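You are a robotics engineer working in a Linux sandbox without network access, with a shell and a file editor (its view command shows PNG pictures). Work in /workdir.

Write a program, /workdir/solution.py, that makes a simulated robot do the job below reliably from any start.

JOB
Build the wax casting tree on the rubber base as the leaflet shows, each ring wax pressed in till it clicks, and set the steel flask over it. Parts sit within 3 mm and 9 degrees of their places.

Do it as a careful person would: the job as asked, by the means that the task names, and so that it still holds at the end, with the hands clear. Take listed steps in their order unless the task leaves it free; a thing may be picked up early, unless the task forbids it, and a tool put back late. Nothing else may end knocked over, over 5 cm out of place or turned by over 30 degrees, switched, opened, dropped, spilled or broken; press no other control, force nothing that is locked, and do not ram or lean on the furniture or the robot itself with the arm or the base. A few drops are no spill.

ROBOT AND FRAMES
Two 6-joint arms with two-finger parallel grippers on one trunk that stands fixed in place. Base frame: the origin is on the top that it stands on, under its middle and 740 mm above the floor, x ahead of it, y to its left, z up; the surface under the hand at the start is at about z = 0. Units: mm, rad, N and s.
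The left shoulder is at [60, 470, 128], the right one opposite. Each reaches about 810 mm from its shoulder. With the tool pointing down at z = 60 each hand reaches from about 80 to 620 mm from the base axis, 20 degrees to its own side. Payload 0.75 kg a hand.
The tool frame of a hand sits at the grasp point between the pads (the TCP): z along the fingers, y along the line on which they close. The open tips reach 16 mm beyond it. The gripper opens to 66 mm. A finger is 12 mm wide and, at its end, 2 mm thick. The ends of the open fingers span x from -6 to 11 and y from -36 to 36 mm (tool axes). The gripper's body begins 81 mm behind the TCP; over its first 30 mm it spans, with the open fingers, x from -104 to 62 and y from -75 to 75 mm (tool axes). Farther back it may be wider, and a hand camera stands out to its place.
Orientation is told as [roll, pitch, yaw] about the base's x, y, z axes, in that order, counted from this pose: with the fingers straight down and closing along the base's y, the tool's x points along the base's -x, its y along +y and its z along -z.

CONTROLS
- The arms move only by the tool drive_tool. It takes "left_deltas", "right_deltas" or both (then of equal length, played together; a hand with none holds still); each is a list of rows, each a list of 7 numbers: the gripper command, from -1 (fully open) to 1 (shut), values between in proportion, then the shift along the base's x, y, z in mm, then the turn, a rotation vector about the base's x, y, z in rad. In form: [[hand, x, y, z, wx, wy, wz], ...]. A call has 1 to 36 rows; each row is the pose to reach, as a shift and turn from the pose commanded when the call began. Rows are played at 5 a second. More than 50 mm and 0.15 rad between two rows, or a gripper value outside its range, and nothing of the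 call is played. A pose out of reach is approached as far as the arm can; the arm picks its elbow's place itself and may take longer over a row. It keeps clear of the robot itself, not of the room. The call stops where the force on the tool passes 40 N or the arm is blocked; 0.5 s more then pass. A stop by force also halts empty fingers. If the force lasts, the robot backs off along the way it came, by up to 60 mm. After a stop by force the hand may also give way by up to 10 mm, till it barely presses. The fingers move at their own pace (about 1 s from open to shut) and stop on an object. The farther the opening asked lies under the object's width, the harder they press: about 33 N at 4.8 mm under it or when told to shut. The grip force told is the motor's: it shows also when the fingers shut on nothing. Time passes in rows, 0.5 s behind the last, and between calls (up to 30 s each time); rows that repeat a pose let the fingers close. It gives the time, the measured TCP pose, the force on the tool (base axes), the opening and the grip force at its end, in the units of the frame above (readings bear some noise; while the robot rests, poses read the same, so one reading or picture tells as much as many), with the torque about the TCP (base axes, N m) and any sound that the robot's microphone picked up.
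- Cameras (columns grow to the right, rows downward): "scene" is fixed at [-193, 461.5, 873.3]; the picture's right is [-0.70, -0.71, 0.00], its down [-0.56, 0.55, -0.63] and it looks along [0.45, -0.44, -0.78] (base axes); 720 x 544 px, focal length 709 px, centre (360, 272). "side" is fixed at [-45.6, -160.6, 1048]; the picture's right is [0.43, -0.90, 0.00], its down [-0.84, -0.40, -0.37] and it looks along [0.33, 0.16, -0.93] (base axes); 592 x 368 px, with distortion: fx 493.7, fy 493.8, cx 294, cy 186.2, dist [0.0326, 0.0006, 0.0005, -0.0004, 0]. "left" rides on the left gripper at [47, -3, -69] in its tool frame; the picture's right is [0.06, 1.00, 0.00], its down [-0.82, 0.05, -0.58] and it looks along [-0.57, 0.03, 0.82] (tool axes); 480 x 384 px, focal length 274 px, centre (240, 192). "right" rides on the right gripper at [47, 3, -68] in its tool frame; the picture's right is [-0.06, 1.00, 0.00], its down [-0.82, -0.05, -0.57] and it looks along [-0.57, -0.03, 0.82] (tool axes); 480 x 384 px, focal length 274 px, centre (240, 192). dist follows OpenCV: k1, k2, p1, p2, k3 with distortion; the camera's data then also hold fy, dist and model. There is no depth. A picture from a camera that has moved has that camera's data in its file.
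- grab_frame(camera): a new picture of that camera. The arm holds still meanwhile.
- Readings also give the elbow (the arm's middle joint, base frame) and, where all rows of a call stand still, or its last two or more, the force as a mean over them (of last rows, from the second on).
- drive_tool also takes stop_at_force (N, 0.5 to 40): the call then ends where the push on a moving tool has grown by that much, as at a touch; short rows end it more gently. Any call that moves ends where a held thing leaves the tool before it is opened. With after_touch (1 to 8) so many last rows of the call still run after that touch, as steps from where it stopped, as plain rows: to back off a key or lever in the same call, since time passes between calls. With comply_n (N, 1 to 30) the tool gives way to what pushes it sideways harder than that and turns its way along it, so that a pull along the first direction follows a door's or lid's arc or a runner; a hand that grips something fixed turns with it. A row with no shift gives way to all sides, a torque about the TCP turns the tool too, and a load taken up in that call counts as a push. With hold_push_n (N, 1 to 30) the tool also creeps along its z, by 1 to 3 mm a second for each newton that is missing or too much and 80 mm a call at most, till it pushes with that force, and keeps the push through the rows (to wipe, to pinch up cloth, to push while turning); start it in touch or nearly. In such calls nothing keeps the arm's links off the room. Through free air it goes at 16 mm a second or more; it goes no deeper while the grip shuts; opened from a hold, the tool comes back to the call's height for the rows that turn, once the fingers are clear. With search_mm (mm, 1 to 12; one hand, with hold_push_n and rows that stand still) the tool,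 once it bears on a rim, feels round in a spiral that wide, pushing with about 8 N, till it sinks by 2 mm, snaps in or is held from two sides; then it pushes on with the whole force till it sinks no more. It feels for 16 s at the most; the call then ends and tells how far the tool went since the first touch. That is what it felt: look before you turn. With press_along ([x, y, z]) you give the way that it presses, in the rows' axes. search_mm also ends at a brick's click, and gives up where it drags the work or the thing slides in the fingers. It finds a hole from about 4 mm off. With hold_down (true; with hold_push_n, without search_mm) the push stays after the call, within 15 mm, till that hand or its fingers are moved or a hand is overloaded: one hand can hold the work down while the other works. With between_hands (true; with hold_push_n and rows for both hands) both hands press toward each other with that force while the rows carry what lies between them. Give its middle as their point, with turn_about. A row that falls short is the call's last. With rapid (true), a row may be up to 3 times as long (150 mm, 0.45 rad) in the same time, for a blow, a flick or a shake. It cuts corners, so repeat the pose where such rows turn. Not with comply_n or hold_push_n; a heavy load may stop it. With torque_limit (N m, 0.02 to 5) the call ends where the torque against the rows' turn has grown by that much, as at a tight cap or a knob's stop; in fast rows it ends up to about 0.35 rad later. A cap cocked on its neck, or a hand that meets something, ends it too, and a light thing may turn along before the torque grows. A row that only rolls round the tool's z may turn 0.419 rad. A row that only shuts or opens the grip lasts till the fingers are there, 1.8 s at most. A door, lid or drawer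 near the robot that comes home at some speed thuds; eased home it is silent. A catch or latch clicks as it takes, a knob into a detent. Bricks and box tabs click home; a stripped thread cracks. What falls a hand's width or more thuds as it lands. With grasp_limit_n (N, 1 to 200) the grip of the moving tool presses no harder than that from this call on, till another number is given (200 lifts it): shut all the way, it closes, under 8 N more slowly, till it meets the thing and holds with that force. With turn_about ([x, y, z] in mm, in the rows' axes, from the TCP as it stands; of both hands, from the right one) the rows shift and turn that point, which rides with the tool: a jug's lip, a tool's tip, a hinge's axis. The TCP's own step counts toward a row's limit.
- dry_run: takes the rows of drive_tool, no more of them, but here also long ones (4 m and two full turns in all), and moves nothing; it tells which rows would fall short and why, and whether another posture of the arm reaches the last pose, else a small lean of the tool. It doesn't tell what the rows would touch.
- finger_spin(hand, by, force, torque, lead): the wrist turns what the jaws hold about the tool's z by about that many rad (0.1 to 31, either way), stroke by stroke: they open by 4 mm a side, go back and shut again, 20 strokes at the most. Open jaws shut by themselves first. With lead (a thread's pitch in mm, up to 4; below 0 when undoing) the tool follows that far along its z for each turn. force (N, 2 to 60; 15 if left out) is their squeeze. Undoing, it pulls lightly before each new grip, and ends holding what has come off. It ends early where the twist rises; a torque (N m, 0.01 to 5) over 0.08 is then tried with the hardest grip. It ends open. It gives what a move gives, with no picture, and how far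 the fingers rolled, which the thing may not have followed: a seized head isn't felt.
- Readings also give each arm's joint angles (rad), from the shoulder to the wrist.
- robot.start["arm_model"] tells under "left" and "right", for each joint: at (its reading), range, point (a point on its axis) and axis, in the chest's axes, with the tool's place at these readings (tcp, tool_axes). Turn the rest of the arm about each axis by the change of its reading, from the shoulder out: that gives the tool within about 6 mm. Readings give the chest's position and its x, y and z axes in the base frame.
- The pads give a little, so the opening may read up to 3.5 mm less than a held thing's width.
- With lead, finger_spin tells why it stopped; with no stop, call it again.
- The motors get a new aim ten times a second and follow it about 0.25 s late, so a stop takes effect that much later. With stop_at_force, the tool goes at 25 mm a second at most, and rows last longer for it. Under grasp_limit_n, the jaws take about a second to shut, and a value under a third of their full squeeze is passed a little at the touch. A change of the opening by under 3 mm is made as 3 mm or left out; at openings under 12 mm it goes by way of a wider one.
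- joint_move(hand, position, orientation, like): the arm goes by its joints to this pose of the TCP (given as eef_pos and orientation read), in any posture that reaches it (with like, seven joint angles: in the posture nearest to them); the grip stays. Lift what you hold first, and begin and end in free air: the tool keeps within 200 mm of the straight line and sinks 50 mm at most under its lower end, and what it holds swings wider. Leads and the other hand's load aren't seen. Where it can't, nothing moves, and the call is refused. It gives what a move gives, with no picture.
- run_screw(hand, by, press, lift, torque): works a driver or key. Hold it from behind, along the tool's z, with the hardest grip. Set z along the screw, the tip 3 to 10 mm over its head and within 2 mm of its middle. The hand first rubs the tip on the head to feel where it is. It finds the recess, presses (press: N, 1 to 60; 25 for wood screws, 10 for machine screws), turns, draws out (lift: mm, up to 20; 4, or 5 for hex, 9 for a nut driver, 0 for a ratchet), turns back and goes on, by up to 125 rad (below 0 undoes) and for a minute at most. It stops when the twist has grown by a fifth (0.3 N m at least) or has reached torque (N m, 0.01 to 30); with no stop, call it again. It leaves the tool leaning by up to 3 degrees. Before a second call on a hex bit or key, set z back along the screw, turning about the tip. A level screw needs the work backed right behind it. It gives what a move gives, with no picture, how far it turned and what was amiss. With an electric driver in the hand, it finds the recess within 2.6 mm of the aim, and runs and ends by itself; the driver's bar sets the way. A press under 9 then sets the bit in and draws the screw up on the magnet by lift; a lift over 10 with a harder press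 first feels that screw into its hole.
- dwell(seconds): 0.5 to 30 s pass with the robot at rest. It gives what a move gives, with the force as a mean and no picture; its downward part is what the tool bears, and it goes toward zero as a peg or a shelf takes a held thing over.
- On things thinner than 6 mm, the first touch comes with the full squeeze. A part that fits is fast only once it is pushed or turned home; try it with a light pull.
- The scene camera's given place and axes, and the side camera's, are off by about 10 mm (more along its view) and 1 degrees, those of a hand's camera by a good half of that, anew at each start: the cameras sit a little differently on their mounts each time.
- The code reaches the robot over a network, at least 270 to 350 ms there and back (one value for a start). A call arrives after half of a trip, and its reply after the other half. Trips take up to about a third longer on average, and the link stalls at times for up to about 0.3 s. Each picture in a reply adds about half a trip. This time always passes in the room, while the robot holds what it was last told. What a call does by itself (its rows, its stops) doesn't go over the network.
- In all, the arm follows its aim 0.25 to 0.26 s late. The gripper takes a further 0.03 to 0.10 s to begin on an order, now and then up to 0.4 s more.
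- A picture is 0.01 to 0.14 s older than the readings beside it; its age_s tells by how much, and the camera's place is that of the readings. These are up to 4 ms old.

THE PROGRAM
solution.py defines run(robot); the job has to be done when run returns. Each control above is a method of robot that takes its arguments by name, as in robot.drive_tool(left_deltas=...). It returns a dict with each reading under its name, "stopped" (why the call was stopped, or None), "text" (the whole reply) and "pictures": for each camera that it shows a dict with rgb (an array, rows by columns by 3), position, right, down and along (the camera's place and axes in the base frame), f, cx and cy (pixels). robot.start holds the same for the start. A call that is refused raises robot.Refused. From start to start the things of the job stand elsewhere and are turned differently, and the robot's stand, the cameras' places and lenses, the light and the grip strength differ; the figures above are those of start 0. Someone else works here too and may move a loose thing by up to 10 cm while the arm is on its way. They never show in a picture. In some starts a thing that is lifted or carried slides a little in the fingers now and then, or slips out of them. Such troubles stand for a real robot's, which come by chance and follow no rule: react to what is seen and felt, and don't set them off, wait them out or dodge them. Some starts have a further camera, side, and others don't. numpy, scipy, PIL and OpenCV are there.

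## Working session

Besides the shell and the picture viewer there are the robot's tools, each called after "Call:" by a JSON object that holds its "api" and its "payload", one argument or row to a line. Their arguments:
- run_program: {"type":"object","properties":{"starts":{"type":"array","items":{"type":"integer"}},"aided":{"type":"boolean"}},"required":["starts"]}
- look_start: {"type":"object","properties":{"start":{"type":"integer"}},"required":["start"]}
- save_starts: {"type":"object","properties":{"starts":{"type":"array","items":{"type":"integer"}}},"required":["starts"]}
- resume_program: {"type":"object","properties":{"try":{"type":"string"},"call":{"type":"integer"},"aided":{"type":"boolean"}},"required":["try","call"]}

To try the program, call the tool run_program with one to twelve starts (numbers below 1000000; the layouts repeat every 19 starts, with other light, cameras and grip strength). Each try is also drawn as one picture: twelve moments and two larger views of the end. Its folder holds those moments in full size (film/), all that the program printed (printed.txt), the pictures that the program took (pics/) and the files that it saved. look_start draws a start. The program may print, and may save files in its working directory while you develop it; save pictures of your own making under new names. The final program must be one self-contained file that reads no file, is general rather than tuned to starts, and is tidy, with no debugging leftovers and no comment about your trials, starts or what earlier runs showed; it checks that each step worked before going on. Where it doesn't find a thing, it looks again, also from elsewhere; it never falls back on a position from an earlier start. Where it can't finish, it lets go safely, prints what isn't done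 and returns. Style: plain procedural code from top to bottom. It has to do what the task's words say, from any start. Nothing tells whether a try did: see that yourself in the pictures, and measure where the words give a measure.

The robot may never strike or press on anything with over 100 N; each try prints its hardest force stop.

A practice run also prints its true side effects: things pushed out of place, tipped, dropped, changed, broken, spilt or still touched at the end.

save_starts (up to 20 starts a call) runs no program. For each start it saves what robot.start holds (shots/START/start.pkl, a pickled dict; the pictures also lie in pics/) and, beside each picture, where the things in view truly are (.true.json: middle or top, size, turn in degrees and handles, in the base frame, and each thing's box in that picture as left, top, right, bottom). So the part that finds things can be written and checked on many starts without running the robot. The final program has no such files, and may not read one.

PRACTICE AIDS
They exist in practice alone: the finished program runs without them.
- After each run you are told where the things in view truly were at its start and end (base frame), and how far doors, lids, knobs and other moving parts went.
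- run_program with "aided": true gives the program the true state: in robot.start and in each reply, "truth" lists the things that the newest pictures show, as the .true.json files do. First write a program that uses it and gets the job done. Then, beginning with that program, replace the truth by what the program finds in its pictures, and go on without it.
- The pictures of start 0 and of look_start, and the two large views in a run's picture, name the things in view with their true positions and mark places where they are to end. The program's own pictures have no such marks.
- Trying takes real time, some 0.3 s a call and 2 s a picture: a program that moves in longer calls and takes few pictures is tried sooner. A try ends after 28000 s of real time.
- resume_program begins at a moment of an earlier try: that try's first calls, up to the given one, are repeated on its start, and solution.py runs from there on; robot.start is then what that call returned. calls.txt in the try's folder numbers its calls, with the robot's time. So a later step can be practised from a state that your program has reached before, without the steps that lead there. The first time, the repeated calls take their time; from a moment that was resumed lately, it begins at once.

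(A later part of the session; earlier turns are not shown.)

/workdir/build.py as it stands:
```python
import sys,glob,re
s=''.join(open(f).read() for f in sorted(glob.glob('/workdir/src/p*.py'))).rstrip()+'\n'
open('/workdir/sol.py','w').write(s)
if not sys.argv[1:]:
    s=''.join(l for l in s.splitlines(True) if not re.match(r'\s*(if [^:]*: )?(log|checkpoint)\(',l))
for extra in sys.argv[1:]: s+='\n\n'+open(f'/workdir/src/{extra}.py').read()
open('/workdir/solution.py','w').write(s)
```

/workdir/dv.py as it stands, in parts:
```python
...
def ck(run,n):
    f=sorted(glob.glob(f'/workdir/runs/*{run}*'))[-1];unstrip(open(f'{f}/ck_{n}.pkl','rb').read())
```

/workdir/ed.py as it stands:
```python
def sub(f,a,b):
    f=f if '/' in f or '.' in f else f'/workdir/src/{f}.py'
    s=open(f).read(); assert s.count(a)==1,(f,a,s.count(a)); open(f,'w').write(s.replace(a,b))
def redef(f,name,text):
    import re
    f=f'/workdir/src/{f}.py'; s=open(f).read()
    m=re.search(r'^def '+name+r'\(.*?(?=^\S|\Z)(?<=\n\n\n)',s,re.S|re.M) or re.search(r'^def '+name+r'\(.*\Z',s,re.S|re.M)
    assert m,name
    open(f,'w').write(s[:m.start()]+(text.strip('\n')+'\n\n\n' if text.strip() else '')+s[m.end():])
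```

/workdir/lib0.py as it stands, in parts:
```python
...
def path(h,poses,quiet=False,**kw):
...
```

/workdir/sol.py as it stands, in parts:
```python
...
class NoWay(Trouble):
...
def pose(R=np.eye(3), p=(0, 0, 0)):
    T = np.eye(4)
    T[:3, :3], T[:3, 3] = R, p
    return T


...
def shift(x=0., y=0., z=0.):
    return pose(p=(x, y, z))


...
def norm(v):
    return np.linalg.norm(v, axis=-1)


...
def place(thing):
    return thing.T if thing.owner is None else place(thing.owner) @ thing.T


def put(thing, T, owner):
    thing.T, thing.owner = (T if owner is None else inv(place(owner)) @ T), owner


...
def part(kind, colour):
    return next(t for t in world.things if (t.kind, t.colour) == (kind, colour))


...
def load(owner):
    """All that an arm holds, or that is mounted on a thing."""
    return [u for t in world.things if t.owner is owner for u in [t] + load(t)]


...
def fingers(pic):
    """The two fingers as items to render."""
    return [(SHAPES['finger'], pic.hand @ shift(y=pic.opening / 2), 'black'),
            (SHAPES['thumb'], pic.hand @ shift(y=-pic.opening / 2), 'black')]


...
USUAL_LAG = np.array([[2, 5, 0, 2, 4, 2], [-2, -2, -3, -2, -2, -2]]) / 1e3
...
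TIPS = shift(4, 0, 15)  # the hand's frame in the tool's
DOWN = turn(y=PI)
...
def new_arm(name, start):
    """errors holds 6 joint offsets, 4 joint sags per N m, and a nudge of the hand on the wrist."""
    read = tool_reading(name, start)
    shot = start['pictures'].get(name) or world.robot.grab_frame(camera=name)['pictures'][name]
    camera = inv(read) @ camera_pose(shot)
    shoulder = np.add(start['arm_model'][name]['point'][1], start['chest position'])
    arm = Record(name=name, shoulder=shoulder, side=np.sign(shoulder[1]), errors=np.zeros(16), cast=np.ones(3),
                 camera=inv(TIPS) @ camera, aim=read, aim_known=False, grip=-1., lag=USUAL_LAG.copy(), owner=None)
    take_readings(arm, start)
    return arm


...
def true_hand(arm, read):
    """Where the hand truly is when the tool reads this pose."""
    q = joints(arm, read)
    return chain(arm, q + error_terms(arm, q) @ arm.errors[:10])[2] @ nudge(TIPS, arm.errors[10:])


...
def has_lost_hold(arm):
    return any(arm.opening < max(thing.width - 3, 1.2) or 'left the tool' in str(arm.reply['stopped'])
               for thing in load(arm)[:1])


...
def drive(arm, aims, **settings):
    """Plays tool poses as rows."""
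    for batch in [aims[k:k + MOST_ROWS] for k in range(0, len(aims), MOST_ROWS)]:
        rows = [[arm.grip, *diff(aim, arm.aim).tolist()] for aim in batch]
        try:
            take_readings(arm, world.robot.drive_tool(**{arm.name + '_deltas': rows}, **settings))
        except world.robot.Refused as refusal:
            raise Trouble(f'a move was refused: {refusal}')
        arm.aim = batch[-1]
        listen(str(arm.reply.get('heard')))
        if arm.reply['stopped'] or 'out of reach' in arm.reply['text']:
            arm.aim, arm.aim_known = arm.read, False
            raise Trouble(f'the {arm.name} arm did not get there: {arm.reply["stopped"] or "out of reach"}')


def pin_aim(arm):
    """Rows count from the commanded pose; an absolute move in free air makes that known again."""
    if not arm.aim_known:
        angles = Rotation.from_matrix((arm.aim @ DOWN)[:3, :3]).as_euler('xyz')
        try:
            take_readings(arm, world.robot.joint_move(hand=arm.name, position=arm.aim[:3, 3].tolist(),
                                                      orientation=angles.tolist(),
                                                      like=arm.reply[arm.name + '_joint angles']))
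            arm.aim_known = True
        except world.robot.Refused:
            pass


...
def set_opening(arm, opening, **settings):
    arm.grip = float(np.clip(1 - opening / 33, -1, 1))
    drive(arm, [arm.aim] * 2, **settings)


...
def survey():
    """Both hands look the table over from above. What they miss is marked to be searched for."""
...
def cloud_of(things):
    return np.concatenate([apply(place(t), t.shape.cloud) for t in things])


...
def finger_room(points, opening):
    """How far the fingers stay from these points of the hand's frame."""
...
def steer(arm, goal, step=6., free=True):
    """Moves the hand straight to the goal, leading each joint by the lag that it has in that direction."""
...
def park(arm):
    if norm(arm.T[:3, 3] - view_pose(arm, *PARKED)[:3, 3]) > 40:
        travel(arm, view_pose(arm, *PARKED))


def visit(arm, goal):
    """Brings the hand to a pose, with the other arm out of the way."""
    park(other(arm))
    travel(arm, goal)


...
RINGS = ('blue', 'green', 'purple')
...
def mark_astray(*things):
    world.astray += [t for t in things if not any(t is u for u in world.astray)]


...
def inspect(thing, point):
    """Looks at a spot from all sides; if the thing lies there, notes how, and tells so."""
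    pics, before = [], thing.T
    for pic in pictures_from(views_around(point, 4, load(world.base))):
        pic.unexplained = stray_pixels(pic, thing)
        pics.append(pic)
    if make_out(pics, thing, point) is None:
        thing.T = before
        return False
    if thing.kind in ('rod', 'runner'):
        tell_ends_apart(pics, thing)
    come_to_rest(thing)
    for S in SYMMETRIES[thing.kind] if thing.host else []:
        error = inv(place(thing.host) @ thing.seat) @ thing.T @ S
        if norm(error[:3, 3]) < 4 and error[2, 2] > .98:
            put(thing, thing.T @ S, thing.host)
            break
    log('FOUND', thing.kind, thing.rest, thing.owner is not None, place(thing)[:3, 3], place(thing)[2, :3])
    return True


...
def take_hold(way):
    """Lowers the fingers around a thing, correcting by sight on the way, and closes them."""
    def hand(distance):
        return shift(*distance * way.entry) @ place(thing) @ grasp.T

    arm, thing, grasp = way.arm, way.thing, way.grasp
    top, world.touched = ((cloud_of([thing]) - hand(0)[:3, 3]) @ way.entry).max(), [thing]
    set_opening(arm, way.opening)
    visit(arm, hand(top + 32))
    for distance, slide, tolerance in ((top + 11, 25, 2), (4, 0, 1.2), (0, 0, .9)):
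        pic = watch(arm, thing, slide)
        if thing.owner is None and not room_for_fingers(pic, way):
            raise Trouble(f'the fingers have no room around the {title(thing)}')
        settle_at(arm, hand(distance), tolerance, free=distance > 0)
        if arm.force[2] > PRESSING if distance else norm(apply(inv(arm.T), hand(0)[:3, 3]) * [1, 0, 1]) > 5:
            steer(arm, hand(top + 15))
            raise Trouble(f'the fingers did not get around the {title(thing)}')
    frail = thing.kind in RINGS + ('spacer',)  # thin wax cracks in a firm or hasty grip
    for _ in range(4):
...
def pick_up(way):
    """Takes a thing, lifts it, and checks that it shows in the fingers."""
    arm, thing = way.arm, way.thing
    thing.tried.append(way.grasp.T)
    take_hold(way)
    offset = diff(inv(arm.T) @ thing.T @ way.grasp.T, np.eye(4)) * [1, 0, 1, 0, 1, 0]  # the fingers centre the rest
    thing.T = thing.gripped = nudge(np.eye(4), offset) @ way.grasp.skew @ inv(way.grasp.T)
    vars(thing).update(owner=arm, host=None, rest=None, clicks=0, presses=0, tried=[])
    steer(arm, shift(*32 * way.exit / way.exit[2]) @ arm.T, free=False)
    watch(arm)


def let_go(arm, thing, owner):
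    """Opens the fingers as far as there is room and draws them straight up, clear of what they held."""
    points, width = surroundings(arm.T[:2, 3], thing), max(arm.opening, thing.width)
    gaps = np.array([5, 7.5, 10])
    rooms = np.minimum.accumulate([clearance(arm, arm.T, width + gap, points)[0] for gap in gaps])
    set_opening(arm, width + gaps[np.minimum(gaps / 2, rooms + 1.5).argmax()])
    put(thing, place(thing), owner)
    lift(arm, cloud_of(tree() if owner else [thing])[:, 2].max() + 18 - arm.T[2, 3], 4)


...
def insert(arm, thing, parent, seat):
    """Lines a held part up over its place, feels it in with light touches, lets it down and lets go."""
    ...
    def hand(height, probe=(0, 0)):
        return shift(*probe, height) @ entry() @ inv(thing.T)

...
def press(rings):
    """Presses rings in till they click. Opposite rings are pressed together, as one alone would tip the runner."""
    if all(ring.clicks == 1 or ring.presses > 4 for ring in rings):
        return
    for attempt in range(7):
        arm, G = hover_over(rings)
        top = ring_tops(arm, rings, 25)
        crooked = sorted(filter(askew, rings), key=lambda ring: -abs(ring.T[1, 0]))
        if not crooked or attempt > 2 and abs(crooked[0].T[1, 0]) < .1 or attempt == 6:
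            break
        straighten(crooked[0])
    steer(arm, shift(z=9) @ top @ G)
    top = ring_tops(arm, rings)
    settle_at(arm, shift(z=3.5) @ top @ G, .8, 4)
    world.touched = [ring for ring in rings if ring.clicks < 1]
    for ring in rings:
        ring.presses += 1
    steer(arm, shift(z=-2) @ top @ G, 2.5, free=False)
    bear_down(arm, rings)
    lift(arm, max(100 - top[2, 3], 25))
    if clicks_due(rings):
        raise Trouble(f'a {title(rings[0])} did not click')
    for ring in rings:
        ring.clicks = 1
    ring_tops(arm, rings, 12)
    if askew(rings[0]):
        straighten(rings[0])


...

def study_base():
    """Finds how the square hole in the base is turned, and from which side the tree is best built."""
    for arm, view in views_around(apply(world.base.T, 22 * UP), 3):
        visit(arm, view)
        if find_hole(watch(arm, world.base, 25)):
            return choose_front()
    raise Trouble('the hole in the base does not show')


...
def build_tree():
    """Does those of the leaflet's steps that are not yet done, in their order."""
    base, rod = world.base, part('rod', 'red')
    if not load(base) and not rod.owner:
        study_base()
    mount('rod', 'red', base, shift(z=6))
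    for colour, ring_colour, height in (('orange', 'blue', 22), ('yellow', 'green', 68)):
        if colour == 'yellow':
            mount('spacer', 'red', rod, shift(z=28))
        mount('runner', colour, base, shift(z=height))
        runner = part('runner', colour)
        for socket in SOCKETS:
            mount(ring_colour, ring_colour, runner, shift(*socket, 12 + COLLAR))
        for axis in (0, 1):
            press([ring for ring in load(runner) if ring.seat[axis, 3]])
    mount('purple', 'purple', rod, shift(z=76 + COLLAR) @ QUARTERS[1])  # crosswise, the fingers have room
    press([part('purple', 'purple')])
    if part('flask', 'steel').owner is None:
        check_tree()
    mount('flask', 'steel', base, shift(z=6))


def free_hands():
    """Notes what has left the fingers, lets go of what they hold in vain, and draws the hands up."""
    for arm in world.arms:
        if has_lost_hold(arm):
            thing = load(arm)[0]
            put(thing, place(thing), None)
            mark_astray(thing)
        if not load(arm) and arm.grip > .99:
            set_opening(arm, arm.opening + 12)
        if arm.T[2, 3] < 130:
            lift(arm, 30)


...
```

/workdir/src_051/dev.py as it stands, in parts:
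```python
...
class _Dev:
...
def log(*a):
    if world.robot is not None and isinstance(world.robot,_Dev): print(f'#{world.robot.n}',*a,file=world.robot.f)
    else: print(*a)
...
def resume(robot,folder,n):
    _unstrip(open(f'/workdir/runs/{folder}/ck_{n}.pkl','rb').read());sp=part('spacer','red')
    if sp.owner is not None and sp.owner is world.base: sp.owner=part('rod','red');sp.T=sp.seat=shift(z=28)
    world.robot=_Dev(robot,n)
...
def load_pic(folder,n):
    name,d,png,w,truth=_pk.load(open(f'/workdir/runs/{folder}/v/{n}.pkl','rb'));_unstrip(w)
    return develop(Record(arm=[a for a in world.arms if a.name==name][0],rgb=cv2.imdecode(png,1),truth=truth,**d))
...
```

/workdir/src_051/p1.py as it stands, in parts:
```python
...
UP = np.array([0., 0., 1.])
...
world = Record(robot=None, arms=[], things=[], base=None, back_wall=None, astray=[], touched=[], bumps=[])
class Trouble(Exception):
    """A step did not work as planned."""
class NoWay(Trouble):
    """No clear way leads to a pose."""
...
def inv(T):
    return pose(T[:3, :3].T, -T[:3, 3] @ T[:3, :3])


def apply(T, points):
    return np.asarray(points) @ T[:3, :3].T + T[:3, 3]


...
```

```bash
cd /workdir && cat > /tmp/e1.py <<'EOF'
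import sys; sys.path.insert(0,'/workdir')
from ed import *
# A: pops
redef('p3','listen','''
def listen(arm, heard):
    """Clicks count for the things that the fingers work on; a pop, against the fast rings nearest to the fingers."""
    for thing in world.touched:
        thing.clicks = min(thing.clicks + (heard.count('snap') + heard.count('click')) / len(world.touched), 1)
    for _ in range(heard.count('pop')):
        fast = [rings for rings in ring_groups() if any(ring.clicks for ring in rings)]
        rings = min(fast, key=lambda rings: finger_room(apply(inv(arm.T), cloud_of(rings)), arm.opening), default=[])
        for ring in rings:
            ring.clicks, ring.presses = max(ring.clicks - 1 / len(rings), 0), 0
''')
sub('p3',"listen(str(arm.reply.get('heard')))","listen(arm, str(arm.reply.get('heard')))")
sub('p3','''            raise Trouble(f'the {arm.name} arm did not get there: {arm.reply["stopped"] or "out of reach"}')
''','''            if arm.reply['stopped']:
                raise Trouble(f'the {arm.name} arm was stopped: {arm.reply["stopped"]}')
            raise NoWay(f'the {arm.name} arm cannot reach there')
''')
sub('p3','''camera=inv(TIPS) @ camera, aim=read, aim_known=False, grip=-1., lag=USUAL_LAG.copy(), owner=None)''',
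'''camera=inv(TIPS) @ camera, aim=read, aim_known=False, grip=-1., lag=USUAL_LAG.copy(), owner=None,
                 way_out=UP)''')
EOF
python3 /tmp/e1.py; sed -n 228,271p src/p1.py; cat t64.py | head -30; grep -n "pop" runs/0[345]*/printed.txt | cut -c1-160 | head -20
```

```text
def new_thing(kind, colour, T, rest=None):
    """A thing's pose T counts from its owner: the table (None), another thing or an arm.

    rest names how it lies on the table. Once it is put in, seat is its proper pose on its host.
    """
    return Record(kind=kind, colour=colour, shape=SHAPES[kind], T=T, rest=rest, owner=None, seat=None,
                  host=None, clicks=0, presses=0, tried=[])


def title(thing):
    return f'{thing.colour} {"ring" if thing.kind == thing.colour else thing.kind}'


def place(thing):
    return thing.T if thing.owner is None else place(thing.owner) @ thing.T


def put(thing, T, owner):
    thing.T, thing.owner = (T if owner is None else inv(place(owner)) @ T), owner


def all_but(*things):
    return [t for t in world.things if not any(t is u for u in things)]


def part(kind, colour):
    return next(t for t in world.things if (t.kind, t.colour) == (kind, colour))


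def loose(kind, colour):
    return [t for t in world.things if (t.kind, t.colour) == (kind, colour) and t.owner is None]


def load(owner):
    """All that an arm holds, or that is mounted on a thing."""
    return [u for t in world.things if t.owner is owner for u in [t] + load(t)]


def tree():
    return [world.base] + load(world.base)


from dv import *
import dv
dv.log=lambda *a:0
for f in sorted(glob.glob('runs/05[01]_*/log.txt')):
    run=f.split('/')[1]
    ns=[int(l.split()[0][1:]) for l in open(f) if 'PECK purple' in l]
    if not ns: continue
    pic=load_pic(run,ns[-1]);arm=pic.arm;ring=load(arm)[0]
    G=[t for t in world.things if t.kind=='green']
    a=[finger_room(apply(inv(arm.T),cloud_of([g])),arm.opening+5) for g in G]
    for t in [part('runner','yellow')]+G: refit(pic,t)
    b=[finger_room(apply(inv(arm.T),cloud_of([g])),arm.opening+5) for g in G]
    print(run[9:],'lean %.2f'%np.arccos(-arm.T[2,2]),np.sort(a)[:2].round(1),np.sort(b)[:2].round(1),ring.T[:3,3].round(1))
```

```bash
cd /workdir && cat > /tmp/e2.py <<'EOF'
import sys; sys.path.insert(0,'/workdir')
from ed import *
sub('p1','''    return [world.base] + load(world.base)

''','''    return [world.base] + load(world.base)


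def ring_groups():
    """The mounted rings from the bottom up, with those that face each other on a runner together."""
    groups = {}
    for ring in [t for t in world.things if t.kind in RINGS and t.host and t.owner is t.host]:
        groups.setdefault((RINGS.index(ring.kind), abs(ring.seat[1, 3])), []).append(ring)
    return [groups[key] for key in sorted(groups)]

''')
sub('p7','''            put(thing, thing.T @ S, thing.host)
            break
''','''            put(thing, thing.T @ S, thing.host)
            thing.clicks *= abs(error[1, 0]) < .25  # a ring that has swivelled is no longer fast
            break
''')
sub('p8','''        for axis in (0, 1):
            press([ring for ring in load(runner) if ring.seat[axis, 3]])
''','''        press_all()
''')
sub('p8','''    press([part('purple', 'purple')])
''','''    press_all()
''')
sub('p8','''def study_base():''','''def press_all():
    """Presses in the rings that have not clicked, and then any that have come loose meanwhile."""
    for rings in 3 * ring_groups():
        if any(ring.clicks < 1 and ring.presses < 5 for ring in rings):
            press(rings)


def study_base():''')
sub('p8','''    if all(ring.clicks == 1 or ring.presses > 4 for ring in rings):
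        return
''','')
# B
sub('p8','''    visit(arm, hand(top + 32))
''','''    visit(arm, hand(top + 32))
    arm.way_out = way.entry
''')
sub('p8','''    steer(arm, shift(*32 * way.exit / way.exit[2]) @ arm.T, free=False)
''','''    arm.way_out = way.exit
    steer(arm, shift(*32 * way.exit / way.exit[2]) @ arm.T, free=False)
''')
sub('p5','''    pin_aim(arm)
    poses =''','''    pin_aim(arm)
    arm.way_out = UP
    poses =''')
redef('p8','free_hands','''
def draw_back(arm):
    """Draws a hand out as it came in; where that is barred, back along its fingers or else away from the robot."""
    away = min((arm.T[:3, 3] - [0 * UP, arm.shoulder]) * [1, 1, 0], key=norm)
    for side in (arm.way_out, -arm.T[:3, 2], .9 * away / norm(away) + .4 * UP):
        try:
            return steer(arm, shift(*30 * side) @ arm.T, free=False)
        except NoWay:
            continue


def free_hands():
    """Notes what has left the fingers, lets go of what they hold in vain, and draws the hands out of the work."""
    for arm in world.arms:
        barred = 'out of reach' in arm.reply['text']
        if has_lost_hold(arm):
            thing = load(arm)[0]
            put(thing, place(thing), None)
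            mark_astray(thing)
        if not load(arm) and arm.grip > .99:
            set_opening(arm, arm.opening + 12)
        if barred or arm.T[2, 3] < 130:
            draw_back(arm)
''')
# C
sub('p8','gaps = np.array([5, 7.5, 10])','gaps = np.array([4, 5, 7.5, 10])')
EOF
python3 /tmp/e2.py && python3 build.py dev full && cat dv.py | head -60; grep -l "pop" runs/0[345]*/log.txt | head -30; ./py t64.py
```

```text
exec(open('/workdir/sol.py').read()+open('/workdir/src/dev.py').read())
from mont import mont
import glob,sys,time
def picnums(folder): return sorted(int(f.split('/')[-1][:-4]) for f in glob.glob(f'/workdir/runs/{folder}/v/*.pkl'))
def overlay(pic,things=None,scale=1,crop=None):
    im=cv2.resize(pic.rgb,None,fx=scale,fy=scale,interpolation=cv2.INTER_CUBIC)
    items=[(t.shape,place(t),t.colour) for t in (things if things is not None else world.things)]+fingers(pic)
    lab=render(pic,items)
    for k in range(len(items)):
        P,n,l=outline(pic,items,k,lab)
        if len(P):
            for u in ((project(pic,P)+.5)*scale-.5).round().astype(int): im[u[1]:u[1]+1+(scale>2),u[0]:u[0]+1+(scale>2)]=(255,0,255) if items[k][2] not in('purple','red','orange') else (0,255,255)
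    if crop is not None:
        c,r=crop;u=project(pic,np.array(c,float)) if len(c)==3 else np.array(c)
        x,y=(np.clip(u,r,[480-r,384-r])*scale).astype(int);r=int(r*scale);im=im[y-r:y+r,x-r:x+r].copy()
    cv2.putText(im,str(getattr(pic,'n','')),(3,14),0,.5,(255,255,0),1)
    return im
import pickle; unstrip=_unstrip
def misses(pic,thing,reach=2):
    items=[(thing.shape,place(thing),thing.colour)]+neighbours(pic,[thing])
    P,n,l=outline(pic,items,0,render(pic,items))
    if not len(P): return np.zeros((0,3)),np.zeros(0),np.zeros(0)
    u=project(pic,P);e,ok=find_edges(pic,thing.colour,u,n,reach)
    return apply(inv(place(thing)),P)[ok],((e-u)*n).sum(1)[ok],(apply(inv(pic.T),P)[:,2]/pic.f)[ok]
def ck(run,n):
    f=sorted(glob.glob(f'/workdir/runs/*{run}*'))[-1];unstrip(open(f'{f}/ck_{n}.pkl','rb').read())
150 lean 0.97 [-1.1  3. ] [-2.  2.] [ 2.8 -0.  -2.3]
151 lean 0.80 [-2.8  4.7] [-1.7  3.1] [ 2.7 -0.  -2.1]
152 lean 0.97 [0.5 2.8] [0.2 2.4] [ 1.5 -0.2 -0.7]
153 lean 0.95 [0.9 1.1] [0.1 1.4] [ 3.5  0.1 -2.4]
154 lean 0.96 [1.5 1.8] [0.8 1.2] [ 3.3 -0.1 -1.6]
155 lean 0.96 [0.6 1.3] [-0.1  0.3] [ 2.5 -0.1 -1.5]
156 lean 0.66 [1.1 1.1] [0.6 1.5] [ 2.5 -0.1 -1.9]
157 lean 0.95 [1.1 2.7] [0.5 0.6] [ 2.9  0.1 -1.8]
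158 lean 0.95 [1.3 1.9] [0.1 1.1] [ 4.2  0.  -1.8]
159 lean 0.95 [1.2 1.5] [-1.5  0.2] [ 2.9  0.1 -1.8]
160 lean 0.96 [1.9 3.5] [2.5 3. ] [4.3 0.  1.2]
166 lean 0.96 [1.5 1.9] [0.5 1.3] [ 3.4 -0.  -1.9]
168 lean 0.95 [1.  3.1] [0.4 1. ] [ 3.1 -0.1 -3.6]
169 lean 0.99 [-0.4  1.5] [-1.5  0.6] [ 3.1  0.2 -3.2]
172 lean 0.96 [2.2 2.6] [2.  2.2] [ 3.7 -0.  -0.8]
173 lean 0.97 [0.1 2.4] [0.5 4. ] [ 2.7 -0.1 -3.4]
174 lean 0.96 [2.3 2.6] [1.2 2.1] [ 3.7 -0.1 -0. ]
175 lean 0.79 [-0.1  3. ] [-1.   2.8] [ 3.2  0.  -2.4]
176 lean 0.95 [1.6 3.1] [0.9 2.3] [ 5.6  0.3 -2. ]
```

```bash
cd /workdir; cat rp.sh; ls runs/051_start173 | grep -v ck_ | head -20; grep -c "'pop'\|pop" runs/0[45]*/replies.txt 2>/dev/null | grep -v ":0"; grep -n "def press_all" -A6 sol.py; grep -n "gaps = " sol.py
```

```text
awk -v a=$2 -v b=$3 '{n=substr($1,2)+0} n>=a&&n<=b' $(ls -d /workdir/runs/*$1 | tail -1)/replies.txt | sed "s/ t[0-9.]* drive {'\w*_deltas'://; s/,//g" | cut -c1-130
calls.txt
film
film.png
log.txt
pics
printed.txt
replies.txt
solution.py
v
runs/043_start46/replies.txt:1
runs/051_start173/replies.txt:1
2208:def press_all():
2209-    """Presses in the rings that have not clicked, and then any that have come loose meanwhile."""
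2210-    for rings in 3 * ring_groups():
2211-        if any(ring.clicks < 1 and ring.presses < 5 for ring in rings):
2212-            press(rings)
2213-
2214-
1632:        gaps = [near.query(point + np.linspace(.1 * sight, sight))[0].min() for _, sight in views]
1861:    gaps = np.array([4, 5, 7.5, 10])
```

```bash
cd /workdir && cat > t65.py <<'EOF'
from dv import *
import dv
dv.log=lambda *a:0
for f in sorted(glob.glob('runs/05[01]_*/log.txt')):
    run=f.split('/')[1]
    ns=[int(l.split()[0][1:]) for l in open(f) if 'PECK purple' in l]
    if not ns: continue
    pic=load_pic(run,ns[-1]);arm=pic.arm
    print(run[9:],[(g[0].kind[0],len(g),int(abs(g[0].seat[1,3])),round(finger_room(apply(inv(arm.T),cloud_of(g)),arm.opening+5),1)) for g in ring_groups()])
EOF
./py t65.py | sed 's/np.float64//g'; grep -n pop runs/043_start46/replies.txt runs/051_start173/replies.txt | cut -c1-250; ls runs/051_start173 | grep ck_ | sort -t_ -k2 -n | tail -6; cat src/resume.py; cat src/dev.py | sed -n 1,53p
```

```text
150 [('b', 2, 0, (37.2)), ('b', 2, 27, (30.9)), ('g', 2, 0, (8.4)), ('g', 2, 27, (-1.1))]
151 [('b', 2, 0, (37.6)), ('b', 2, 27, (29.9)), ('g', 2, 0, (7.3)), ('g', 2, 27, (-2.8))]
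152 [('b', 2, 0, (37.4)), ('b', 2, 27, (32.5)), ('g', 2, 0, (9.1)), ('g', 2, 27, (0.5))]
153 [('b', 2, 0, (36.4)), ('b', 2, 27, (30.7)), ('g', 2, 0, (9.7)), ('g', 2, 27, (0.9))]
154 [('b', 2, 0, (38.2)), ('b', 2, 27, (31.4)), ('g', 2, 0, (9.7)), ('g', 2, 27, (1.5))]
155 [('b', 2, 0, (37.4)), ('b', 2, 27, (31.3)), ('g', 2, 0, (9.8)), ('g', 2, 27, (0.6))]
156 [('b', 2, 0, (37.5)), ('b', 2, 27, (33.4)), ('g', 2, 0, (10.0)), ('g', 2, 27, (1.1))]
157 [('b', 2, 0, (38.3)), ('b', 2, 27, (30.9)), ('g', 2, 0, (8.5)), ('g', 2, 27, (1.1))]
158 [('b', 2, 0, (31.7)), ('b', 2, 27, (28.6)), ('g', 2, 0, (9.4)), ('g', 2, 27, (1.3))]
159 [('b', 2, 0, (36.9)), ('b', 2, 27, (29.9)), ('g', 2, 0, (9.8)), ('g', 2, 27, (1.2))]
160 [('b', 2, 0, (37.0)), ('b', 2, 27, (30.7)), ('g', 2, 0, (9.1)), ('g', 2, 27, (1.9))]
166 [('b', 2, 0, (36.4)), ('b', 2, 27, (29.9)), ('g', 2, 0, (9.6)), ('g', 2, 27, (1.5))]
168 [('b', 2, 0, (35.4)), ('b', 2, 27, (29.2)), ('g', 2, 0, (9.1)), ('g', 2, 27, (1.0))]
169 [('b', 2, 0, (35.7)), ('b', 2, 27, (28.9)), ('g', 2, 0, (10.6)), ('g', 2, 27, (-0.4))]
172 [('b', 2, 0, (34.9)), ('b', 2, 27, (31.7)), ('g', 2, 0, (9.4)), ('g', 2, 27, (2.2))]
173 [('b', 2, 0, (39.5)), ('b', 2, 27, (31.9)), ('g', 2, 0, (9.4)), ('g', 2, 27, (0.1))]
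174 [('b', 2, 0, (36.7)), ('b', 2, 27, (29.3)), ('g', 2, 0, (9.8)), ('g', 2, 27, (2.3))]
175 [('b', 2, 0, (36.5)), ('b', 2, 27, (30.3)), ('g', 2, 0, (10.2)), ('g', 2, 27, (-0.1))]
176 [('b', 2, 0, (36.1)), ('b', 2, 27, (29.4)), ('g', 2, 0, (10.4)), ('g', 2, 27, (1.6))]
runs/043_start46/replies.txt:815:#1113 t1993.1 drive {'right_deltas': 2} [136.2, -57.7, 102.8] F[-0.5, 2.8, 0.1] o31.1 g0.1 {'heard': 'pop, thud'}
runs/051_start173/replies.txt:445:#650 t1268.1 drive {'right_deltas': 2} [141.7, 214.0, 98.1] F[1.0, 2.9, -1.0] o26.2 g0.1 {'heard': 'pop'}
ck_652.pkl
ck_692.pkl
ck_703.pkl
ck_736.pkl
ck_757.pkl
ck_778.pkl

class _Stop(Exception): pass
_ck=checkpoint
def checkpoint(tag=''):
    _ck(tag)
    if world.robot.n>=538+1000000: raise _Stop
def survey(): pass
def recover(): raise _Stop
_run=run
def run(robot):
    resume(robot,'028_start0',538)
    try: _run(world.robot)
    except _Stop: pass
import pickle as _pk, time as _tm, os as _os, sys as _sys, glob as _gl
np.set_printoptions(precision=2,suppress=True,linewidth=220)
_sys.path.insert(0,'/workdir');DEG=np.r_[1,1,1,57.3,57.3,57.3]
class _Dev:
    def __init__(s,robot,n=0):
        s.r=robot;s.n=n;s.Refused=robot.Refused;s.start=robot.start;s.truth={};s.t0=_tm.time();s.time=0
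        s.f=open('log.txt','w',buffering=1);s.c=open('replies.txt','w',buffering=1);s.note(robot.start)
    def note(s,rep):
        for t in rep.get('truth') or []: s.truth.setdefault(t['name'],[])
        if rep.get('truth'): s.last_truth=rep['truth']
    def __getattr__(s,name):
        fn=getattr(s.r,name)
        def call(**kw):
            s.n+=1;rep=fn(**kw);s.note(rep);s.time=rep.get('time',s.time)
            if name!='grab_frame':
                h=kw.get('hand') or ('left' if 'left_deltas' in kw else 'right')
                skip=('left_','right_','left joints','right joints','chest','time','pictures','text','truth','stops so')
                extra={k:v for k,v in rep.items() if not k.startswith(skip) and v}
                opt={k:(len(v) if 'deltas' in k else v) for k,v in kw.items() if k not in('position','orientation','like','hand')}
                s.c.write(f"#{s.n} t{rep.get('time')} {name[:5]} {opt} {rep.get(h+'_eef_pos')} F{rep.get(h+'_ft_force')} o{rep.get(h+'_opening')} g{rep.get(h+'_finger_force')} {extra or ''}\n")
            return rep
        return call
def log(*a):
    if world.robot is not None and isinstance(world.robot,_Dev): print(f'#{world.robot.n}',*a,file=world.robot.f)
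    else: print(*a)
def _strip():
    for t in world.things: t.shape=None
    s=_pk.dumps({k:v for k,v in vars(world).items() if k!='robot'})
    for t in world.things: t.shape=SHAPES[t.kind]
    return s
def _unstrip(s):
    world.back_wall=735;world.bumps=[];vars(world).update(_pk.loads(s))
    if not isinstance(world.astray,list): world.astray=[]
    for t in world.things: t.shape=SHAPES[t.kind];vars(t).setdefault('seat',None);vars(t).setdefault('clicks',int(vars(t).get('clicked',0)));vars(t).setdefault('presses',0);vars(t).setdefault('host',None);vars(t).setdefault('tried',[])
    for a in world.arms: vars(a).setdefault('lag',USUAL_LAG.copy());a.owner=None
def checkpoint(tag=''):
    open(f'ck_{world.robot.n}.pkl','wb').write(_strip());log('CHECKPOINT',tag,f'real {_tm.time()-world.robot.t0:.0f}s sim {world.robot.time:.0f}s')
def resume(robot,folder,n):
    _unstrip(open(f'/workdir/runs/{folder}/ck_{n}.pkl','rb').read());sp=part('spacer','red')
    if sp.owner is not None and sp.owner is world.base: sp.owner=part('rod','red');sp.T=sp.seat=shift(z=28)
    world.robot=_Dev(robot,n)
_look=look
def look(arm):
    pic=_look(arm);pic.n=world.robot.n
    _os.makedirs('v',exist_ok=True)
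    _pk.dump((arm.name,{k:v for k,v in vars(pic).items() if k not in('arm','luma','chroma','masks','rgb')},cv2.imencode('.png',pic.rgb)[1],_strip(),getattr(world.robot,'__dict__',{}).get('last_truth')),open(f'v/{pic.n}.pkl','wb'))
    return pic
def load_pic(folder,n):
    name,d,png,w,truth=_pk.load(open(f'/workdir/runs/{folder}/v/{n}.pkl','rb'));_unstrip(w)
    return develop(Record(arm=[a for a in world.arms if a.name==name][0],rgb=cv2.imdecode(png,1),truth=truth,**d))
def find(kind,colour=None): return [t for t in world.things if t.kind==kind and colour in(None,t.colour) and t.owner is None]
def tru(word):
    return [(t['centre'],t.get('yaw'),t.get('tilt')) for t in world.robot.last_truth if word in t['name']]
```

```bash
cd /workdir && sed -i "s/vars(a).setdefault('lag',USUAL_LAG.copy());a.owner=None/vars(a).setdefault('lag',USUAL_LAG.copy());a.owner=None;vars(a).setdefault('way_out',UP)/" src/dev.py && cat src/full.py && grep -n "FOUND\|SETBACK\|CHECKPOINT" runs/051_start173/log.txt | tail -8 | cut -c1-200 && cat > src/resume.py <<'EOF'

_run=run
def run(robot):
    resume(robot,'051_start173',652)
    for ring in ring_groups()[3]: ring.clicks,ring.presses=.5,0
    _run(world.robot)
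EOF
python3 build.py dev resume && cat > t66.py <<'EOF'
from dv import *
ck('051_start173',652)
print([[(t.kind,t.clicks,t.presses,t.seat[:2,3],place(t)[:2,3]) for t in g] for g in ring_groups()][2:])
EOF
./py t66.py
```

```text
_run=run
def run(robot):
    _run(_Dev(robot))
787:#692 SETBACK a green ring does not show in its seat 
788:#692 CHECKPOINT setback real 1738s sim 1364s
854:#703 SETBACK a green ring does not show in its seat 
855:#703 CHECKPOINT setback real 1775s sim 1400s
931:#717 FOUND green None True [111.95 236.27  94.43] [-0.   -0.01  1.  ]
981:#736 CHECKPOINT picked real 1900s sim 1515s
989:#757 CHECKPOINT picked real 1943s sim 1562s
1007:#778 CHECKPOINT mounted real 1991s sim 1598s
[[('green', np.float64(1.0), 1, array([27.5,  0. ]), array([143.9 , 255.64])), ('green', np.float64(1.0), 1, array([-27.5,   0. ]), array([133.39, 201.76]))], [('green', 1, 1, array([ 0. , 27.5]), array([111.45, 234.79])), ('green', 1, 1, array([  0. , -27.5]), array([165.91, 223.85]))], [('purple', np.float64(0.0), 0, array([0., 0.]), array([139.54, 230.87]))]]
```

```bash
cd /workdir && cat > src/resume.py <<'EOF'

_run=run
def new_arm(name,start): return [a for a in world.arms if a.name==name][0]
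def run(robot):
    resume(robot,'051_start173',652)
    for ring in ring_groups()[3]: ring.clicks,ring.presses=.5,0
    _run(world.robot)
EOF
python3 build.py dev resume
```

```text
(no output)
```

Call:
{"api": "resume_program", "payload": {
  "try": "051_start173",
  "call": 652
}}

```text
start 173: the program ran to its end; ended at 1653 s after 178 calls; force stops 0; side effects: none; picture: runs/052_start173/film.png
truly, at the start (base frame, mm): rubber sprue base middle [139.0, 230.0, 11.0], turned -101.0 degrees; red sprue rod middle [360.0, 120.0, 42.0], turned -90.0 degrees; orange wax runner middle [340.0, 267.0, 6.0], turned 170.0 degrees; red wax spacer middle [250.0, -32.0, 17.0], turned 50.0 degrees; yellow wax runner middle [206.0, 423.0, 6.0], turned -91.0 degrees; steel casting flask middle [336.0, -221.0, 60.0], turned 132.0 degrees; blue ring wax middle [270.0, 310.0, 25.0], turned 0.0 degrees; blue ring wax middle [270.0, 270.0, 25.0], turned 0.0 degrees; blue ring wax middle [270.0, 230.0, 25.0], turned 0.0 degrees; blue ring wax middle [270.0, 190.0, 25.0], turned 0.0 degrees; green ring wax middle [387.0, -6.0, 4.0], turned 82.0 degrees; green ring wax middle [97.0, -303.0, 4.0], turned -49.0 degrees; green ring wax middle [471.0, -28.0, 4.0], turned -91.0 degrees; green ring wax middle [310.0, -57.0, 4.0], turned 121.0 degrees; purple ring wax middle [426.0, -95.0, 5.0], turned 55.0 degrees; casting leaflet middle [615.0, -68.0, 133.0], turned -92.0 degrees
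truly, at the end (base frame, mm): rubber sprue base middle [138.0, 230.0, 11.0], turned -101.0 degrees; red sprue rod middle [139.0, 230.0, 44.0], turned 78.0 degrees; orange wax runner middle [138.0, 230.0, 28.0], turned -102.0 degrees; red wax spacer middle [138.0, 230.0, 51.0], turned -106.0 degrees; yellow wax runner middle [139.0, 230.0, 74.0], turned 169.0 degrees; steel casting flask middle [138.0, 231.0, 66.0], turned -58.0 degrees; blue ring wax middle [165.0, 224.0, 43.0], turned -100.0 degrees; blue ring wax middle [133.0, 203.0, 43.0], turned 78.0 degrees; blue ring wax middle [144.0, 257.0, 43.0], turned 81.0 degrees; blue ring wax middle [112.0, 236.0, 43.0], turned 78.0 degrees; green ring wax middle [144.0, 257.0, 89.0], turned -104.0 degrees; green ring wax middle [166.0, 225.0, 89.0], turned -100.0 degrees; green ring wax middle [112.0, 235.0, 89.0], turned 79.0 degrees; green ring wax middle [134.0, 203.0, 89.0], turned -101.0 degrees; purple ring wax middle [139.0, 230.0, 93.0], turned 80.0 degrees
Setback: the green ring does not show where it was.
Setback: the green ring does not show where it was.
Setback: a blue ring does not show in its seat.
The tree stands in its flask.
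```

```bash
cd /workdir; grep -v "refit base\|refit rod\|refit runner\|refit spacer" runs/052_start173/log.txt | grep "green\|SETBACK\|STRAIGHT\|FOUND" | cut -c1-170 | head -70; grep -n "heard" runs/052_start173/replies.txt | cut -c1-150
```

```text
#657 refit green 0.93 137 [ -0.38  -0.92   0.16  -2.02  -2.97 -56.71] [  0.04   0.12  -0.63 -56.71]
#657 refit green 0.93 143 [ 0.08 -0.11  0.01 -0.31 -0.    0.69] [-0.06 -0.23 -1.81  0.69]
#657 ASKEW? green [ -0.18   1.8    0.16   0.44  -0.51 -62.16] -57.99342674200226
#657 ASKEW? green [-0.14 -1.64 -0.19  0.02 -1.59 -3.04] 1.1275213168804097
#660 refit green 0.98 133 [ 0.62  0.48  0.06  0.18  1.   -0.02] [ 0.1   0.11  0.15 -0.02]
#662 refit green 0.38 211 [ 0.33  2.39 -0.21 -1.34  0.3  -9.64] [-0.08 -1.23  0.45 -9.66]
#662 SETBACK the green ring does not show where it was 
#666 refit green 0.95 126 [ 0.51  0.38  0.03 -0.14 -0.43 -0.46] [-0.09 -1.6  -1.65 -0.44]
#666 refit green 0.87 137 [ 0.23  0.19 -0.11 -0.04  0.18 -0.34] [-0.18 -0.2  -2.12 -0.37]
#666 refit green 0.97 127 [-0.15  0.23  0.01 -0.32 -0.5   0.36] [ 0.11 -0.22 -0.35  0.36]
#666 refit green 0.88 149 [ 0.07 -0.12 -0.19 -0.65  0.47 -0.15] [-0.25 -0.87 -1.34 -0.16]
#669 refit green 0.90 140 [-0.71  0.04 -0.04  1.61  1.18 -1.74] [ 0.07  1.39  0.84 -1.74]
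#669 refit green 0.92 154 [-0.16  0.28  0.13  0.77 -0.65  0.39] [-0.12 -0.11 -1.99  0.37]
#669 ASKEW? green [ -0.24   2.19   0.48   1.29   2.53 -63.5 ] -59.383476407065466
#669 ASKEW? green [-0.04 -1.79 -0.53  0.86 -1.32 -2.76] 1.3730813985197854
#672 refit green 0.98 132 [ 0.49 -0.38  0.08 -1.51 -1.18  1.98] [ 0.15 -0.1  -0.37  1.96]
#674 refit green 0.92 156 [ 0.06 -0.05  0.05 -0.3   0.32 -0.18] [ 0.2  -0.42 -0.05 -0.17]
#677 refit green 0.88 177 [-0.23  0.05  0.15  0.17 -0.07 -0.02] [ 0.35 -0.25 -0.12 -0.01]
#680 gripped green 9.4 8.5 [-0.17 -0.72  0.83  0.11  0.04  0.11]
#682 refit green 0.45 243 [-3.19  0.53 -1.04  0.16 -0.06 -2.06] [-0.59 -0.09 -0.17 -2.02]
#682 SETBACK the green ring does not show where it was 
#687 refit green 0.84 111 [-0.18 -0.04  0.08  1.48  0.25 -0.42] [-0.01 -0.11 -1.41 -0.4 ]
#687 refit green 0.93 133 [-0.34 -0.06  0.01 -0.08  0.17 -1.4 ] [-0.17 -0.29 -1.95 -1.41]
#687 refit green 0.98 125 [ 0.41  0.01 -0.22  0.18 -0.38 -0.51] [ 0.12 -0.07 -0.5  -0.51]
#687 refit green 0.85 125 [ 0.06 -0.41 -0.07 -0.1  -0.52  2.87] [-0.2  -0.13 -2.51  2.86]
#690 refit green 0.89 163 [-0.36  0.13 -0.01  2.22  1.12 -1.48] [ 0.11  2.15  0.62 -1.5 ]
#690 refit green 0.94 151 [-0.03  0.16  0.09 -0.15  0.28 -2.88] [-0.11 -0.34 -2.22 -2.89]
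#690 ASKEW? green [ -0.02   1.9    0.38   1.64   2.33 -63.04] -59.60105223357323
#690 ASKEW? green [ 0.01 -1.46 -0.38 -0.02 -1.73 -2.08] 1.3647300613610063
#693 refit green 0.94 130 [ 0.54 -0.17 -0.01 -2.39 -0.81  1.5 ] [ 0.1  -0.23 -0.2   1.48]
#696 refit green 0.95 153 [-0.1   0.03  0.2   0.39  0.28 -0.03] [ 0.3   0.15  0.09 -0.03]
#698 refit green 0.83 178 [-0.36 -0.09  0.03 -0.22 -0.19  0.01] [ 0.33 -0.07 -0.1   0.01]
#701 gripped green 9.2 13.5 [-0.23 -0.88  0.7   0.11  0.07  0.27]
#703 refit green 0.79 188 [ 0.15 -0.37  0.    1.67  0.15 -0.13] [ 0.33  1.59  0.05 -0.13]
#703 STRAIGHTEN [-0.66 -1.02 -0.   -0.   -0.   61.22]
#705 refit green 0.82 184 [-0.04 -0.19  0.52  1.38  0.97 -1.77] [ 0.52  1.38  0.97 -1.77]
#705 STRAIGHTEN [-0.4  -0.58 -0.   -0.   -0.   -0.3 ]
#710 refit green 0.85 164 [-0.41  0.61 -0.57 -0.54  1.09 -1.75] [-0.05  0.9   2.03 -1.75]
#710 refit green 0.97 148 [ 0.08  0.02  0.08  0.5   0.17 -0.31] [-0.03  0.22 -2.07 -0.34]
#710 ASKEW? green [-0.16  0.71  0.19  1.32  2.46 -1.44] -0.42862460968429184
#710 ASKEW? green [ 0.31 -0.34 -0.27  0.62 -1.63  0.02] 1.0552022658264342
#712 refit green 0.89 136 [ 0.44 -0.52  0.22  0.58 -0.4   3.3 ] [0.17 1.47 1.63 3.32]
#712 refit green 0.86 148 [ 0.01 -0.09  0.02  1.18 -0.21  0.69] [-0.01  1.4  -2.27  0.66]
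#721 refit green 0.88 151 [-0.11  0.6  -0.21 -2.17 -0.51 -1.12] [-0.04 -0.75  1.15 -1.13]
#721 refit green 0.82 157 [-0.13  0.1  -0.04 -0.84  0.14 -0.61] [-0.05  0.57 -2.13 -0.65]
#721 ASKEW? green [ 0.16  0.69  0.21 -0.24  1.58  0.84] 1.7419237014356037
#737 STRAIGHTEN [ -1.6   -0.99  -0.    -0.    -0.   -97.87]
#739 STRAIGHTEN [-1.26  3.32  0.   -0.   -0.   -0.53]
#741 STRAIGHTEN [-1.9   0.9  -0.   -0.   -0.    0.43]
#758 refit green 1.00 152 [ 0.05 -0.43 -0.02  0.    1.86 -1.01] [-0.03 -0.05  0.45 -1.01]
#758 refit green 0.96 161 [ 0.28 -0.17  0.09  0.04  1.87  2.12] [-0.09 -0.11 -0.09  2.12]
#758 refit green 0.95 148 [ 0.24 -0.34 -0.07  0.66 -0.59 -1.22] [-0.11 -0.07  0.56 -1.22]
#758 refit green 0.98 144 [-0.11 -0.38  0.22 -0.39  3.66  0.27] [0.17 0.2  1.54 0.24]
#760 refit green 0.91 220 [ 0.59  0.02 -0.65 -0.13 -0.56  1.  ] [-0.68 -0.17 -0.11  0.99]
#760 refit green 0.94 305 [ 0.72 -0.25 -0.49 -0.12  0.3  -0.13] [-0.58 -0.24  0.21 -0.13]
#760 refit green 0.89 307 [ 0.97  0.06 -0.05  0.28 -0.69  0.35] [-0.16  0.21 -0.14  0.35]
#760 refit green 0.89 168 [ 0.08  0.09 -0.91  0.41 -1.59  0.9 ] [-0.74  0.59 -0.05  0.9 ]
#760 SETBACK a blue ring does not show in its seat 
#763 refit green 0.95 213 [-0.23 -0.04  0.2   1.08 -0.07  0.96] [-0.48  0.92 -0.18  0.95]
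#763 refit green 0.91 266 [-0.1  -0.04  0.13  0.47 -1.02  0.44] [-0.45  0.23 -0.81  0.44]
#763 refit green 0.93 271 [-0.48 -0.36  0.23 -0.45  0.44 -0.1 ] [ 0.07 -0.23  0.3  -0.09]
#763 refit green 0.82 155 [-0.56  0.2   0.17  0.44  0.09  2.19] [-0.57  1.04  0.05  2.2 ]
#765 refit green 0.98 270 [-0.75  0.16  0.65 -0.48  0.85 -1.45] [ 0.16  0.45  0.67 -1.46]
#765 refit green 0.93 219 [-1.37  0.02  0.49 -0.28  1.8  -0.36] [ 0.02 -0.03  0.99 -0.36]
#765 refit green 0.88 74 [-0.82  0.4   0.08  0.34  0.03 -1.39] [ 0.13  0.1   0.33 -1.39]
#765 refit green 0.95 264 [-0.43 -0.6   0.51 -0.84  1.14 -2.99] [-0.04  0.22  1.17 -3.01]
#767 refit green 0.98 303 [-0.41  0.12 -0.43 -0.12 -0.72  0.92] [-0.27  0.35 -0.05  0.91]
#767 refit green 0.94 245 [-0.11  0.02 -0.41 -0.7  -0.73  0.19] [-0.37 -0.72  0.26  0.18]
#767 refit green 0.86 168 [-0.18 -0.29 -0.7   0.21  0.69  1.62] [-0.57  0.33  1.02  1.61]
#767 refit green 0.90 328 [-0.02  0.34 -0.07 -0.76 -1.56  0.14] [-0.09 -0.47 -0.38  0.13]
48:#718 t1403.6 drive {'left_deltas': 3} [137.6, 227.8, 121.6] F[2.4, -4.5, 18.6] o53.2 g0.0 {'heard': 'snap'}
72:#752 t1468.9 drive {'left_deltas': 3} [141.9, 228.9, 127.5] F[-0.7, -0.1, 15.3] o4.6 g0.2 {'heard': 'snap'}
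```

```bash
cd /workdir && cat > src/e4.py <<'EOF'
def run(robot):
    world.robot=_Dev(robot)
    world.arms = [new_arm(name, robot.start) for name in ('left', 'right')]
    survey()
    arm=world.arms[1]
    read=pose(Rotation.from_euler('xyz',[.29,.53,-1.552]).as_matrix(),[-37,-69,24])@DOWN
    hand=true_hand(arm,read);entry=-hand[:3,2]
    for out in (UP,entry):
        set_opening(arm,21)
        visit(arm,shift(*45*entry)@hand)
        try: steer(arm,hand)
        except Trouble as t: print('in',t)
        arm.way_out=out
        print('at',arm.T[:3,3])
        for k in range(6):
            try:
                free_hands();print('freed',arm.T[:3,3]);park(arm);print('parked',k);break
            except Trouble as t: print(k,t,arm.T[:3,3])
        world.bumps=[]
EOF
python3 build.py dev e4
```

```text
(no output)
```

Call:
{"api": "run_program", "payload": {
  "starts": [170],
  "aided": true
}}

```text
start 170: the program ran to its end; ended at 160 s after 60 calls; force stops 0; side effects: none; picture: runs/053_start170/film.png
truly, at the start (base frame, mm): rubber sprue base middle [21.0, -134.0, 11.0], turned -29.0 degrees; red sprue rod middle [310.0, 120.0, 42.0], turned -90.0 degrees; orange wax runner middle [160.0, -54.0, 6.0], turned 166.0 degrees; red wax spacer middle [382.0, 15.0, 17.0], turned -76.0 degrees; yellow wax runner middle [136.0, 149.0, 6.0], turned -147.0 degrees; steel casting flask middle [349.0, -103.0, 60.0], turned -60.0 degrees; blue ring wax middle [220.0, 310.0, 25.0], turned 0.0 degrees; blue ring wax middle [220.0, 270.0, 25.0], turned 0.0 degrees; blue ring wax middle [220.0, 230.0, 25.0], turned 0.0 degrees; blue ring wax middle [220.0, 190.0, 25.0], turned 0.0 degrees; green ring wax middle [313.0, 28.0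, 4.0], turned 56.0 degrees; green ring wax middle [130.0, -201.0, 4.0], turned -21.0 degrees; green ring wax middle [339.0, -279.0, 4.0], turned 157.0 degrees; green ring wax middle [301.0, -378.0, 4.0], turned -123.0 degrees; purple ring wax middle [187.0, -369.0, 5.0], turned -53.0 degrees; casting leaflet middle [536.0, 1.0, 133.0], turned -89.0 degrees
truly, at the end (base frame, mm): rubber sprue base middle [21.0, -134.0, 11.0], turned -29.0 degrees; red sprue rod middle [310.0, 120.0, 42.0], turned -90.0 degrees; orange wax runner middle [160.0, -54.0, 6.0], turned 166.0 degrees; red wax spacer middle [382.0, 15.0, 17.0], turned -76.0 degrees; yellow wax runner middle [136.0, 149.0, 6.0], turned -147.0 degrees; steel casting flask middle [349.0, -103.0, 60.0], turned -60.0 degrees; blue ring wax middle [220.0, 310.0, 25.0], turned 0.0 degrees; blue ring wax middle [220.0, 270.0, 25.0], turned 0.0 degrees; blue ring wax middle [220.0, 230.0, 25.0], turned 0.0 degrees; blue ring wax middle [220.0, 190.0, 25.0], turned 0.0 degrees; green ring wax middle [313.0, 28.0, 4.0], turned 56.0 degrees; green ring wax middle [130.0, -201.0, 4.0], turned -21.0 degrees; green ring wax middle [339.0, -279.0, 4.0], turned 157.0 degrees; green ring wax middle [301.0, -378.0, 4.0], turned -123.0 degrees; purple ring wax middle [187.0, -369.0, 5.0], turned -53.0 degrees
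at [-36.49 -57.92  13.01]
freed [-37.39 -58.1   42.14]
parked 0
at [-35.12 -57.62  13.81]
freed [-42.57 -72.1   38.82]
parked 0
```

```bash
cd /workdir && python3 - <<'EOF'
from ed import *
sub('/workdir/src/e4.py',"try: steer(arm,hand)\n","try: steer(arm,hand);steer(arm,shift(0,3,2)@hand);steer(arm,shift(0,6,3)@hand);steer(arm,shift(0,9,4)@hand)\n")
EOF
python3 build.py dev e4
```

```text
(no output)
```

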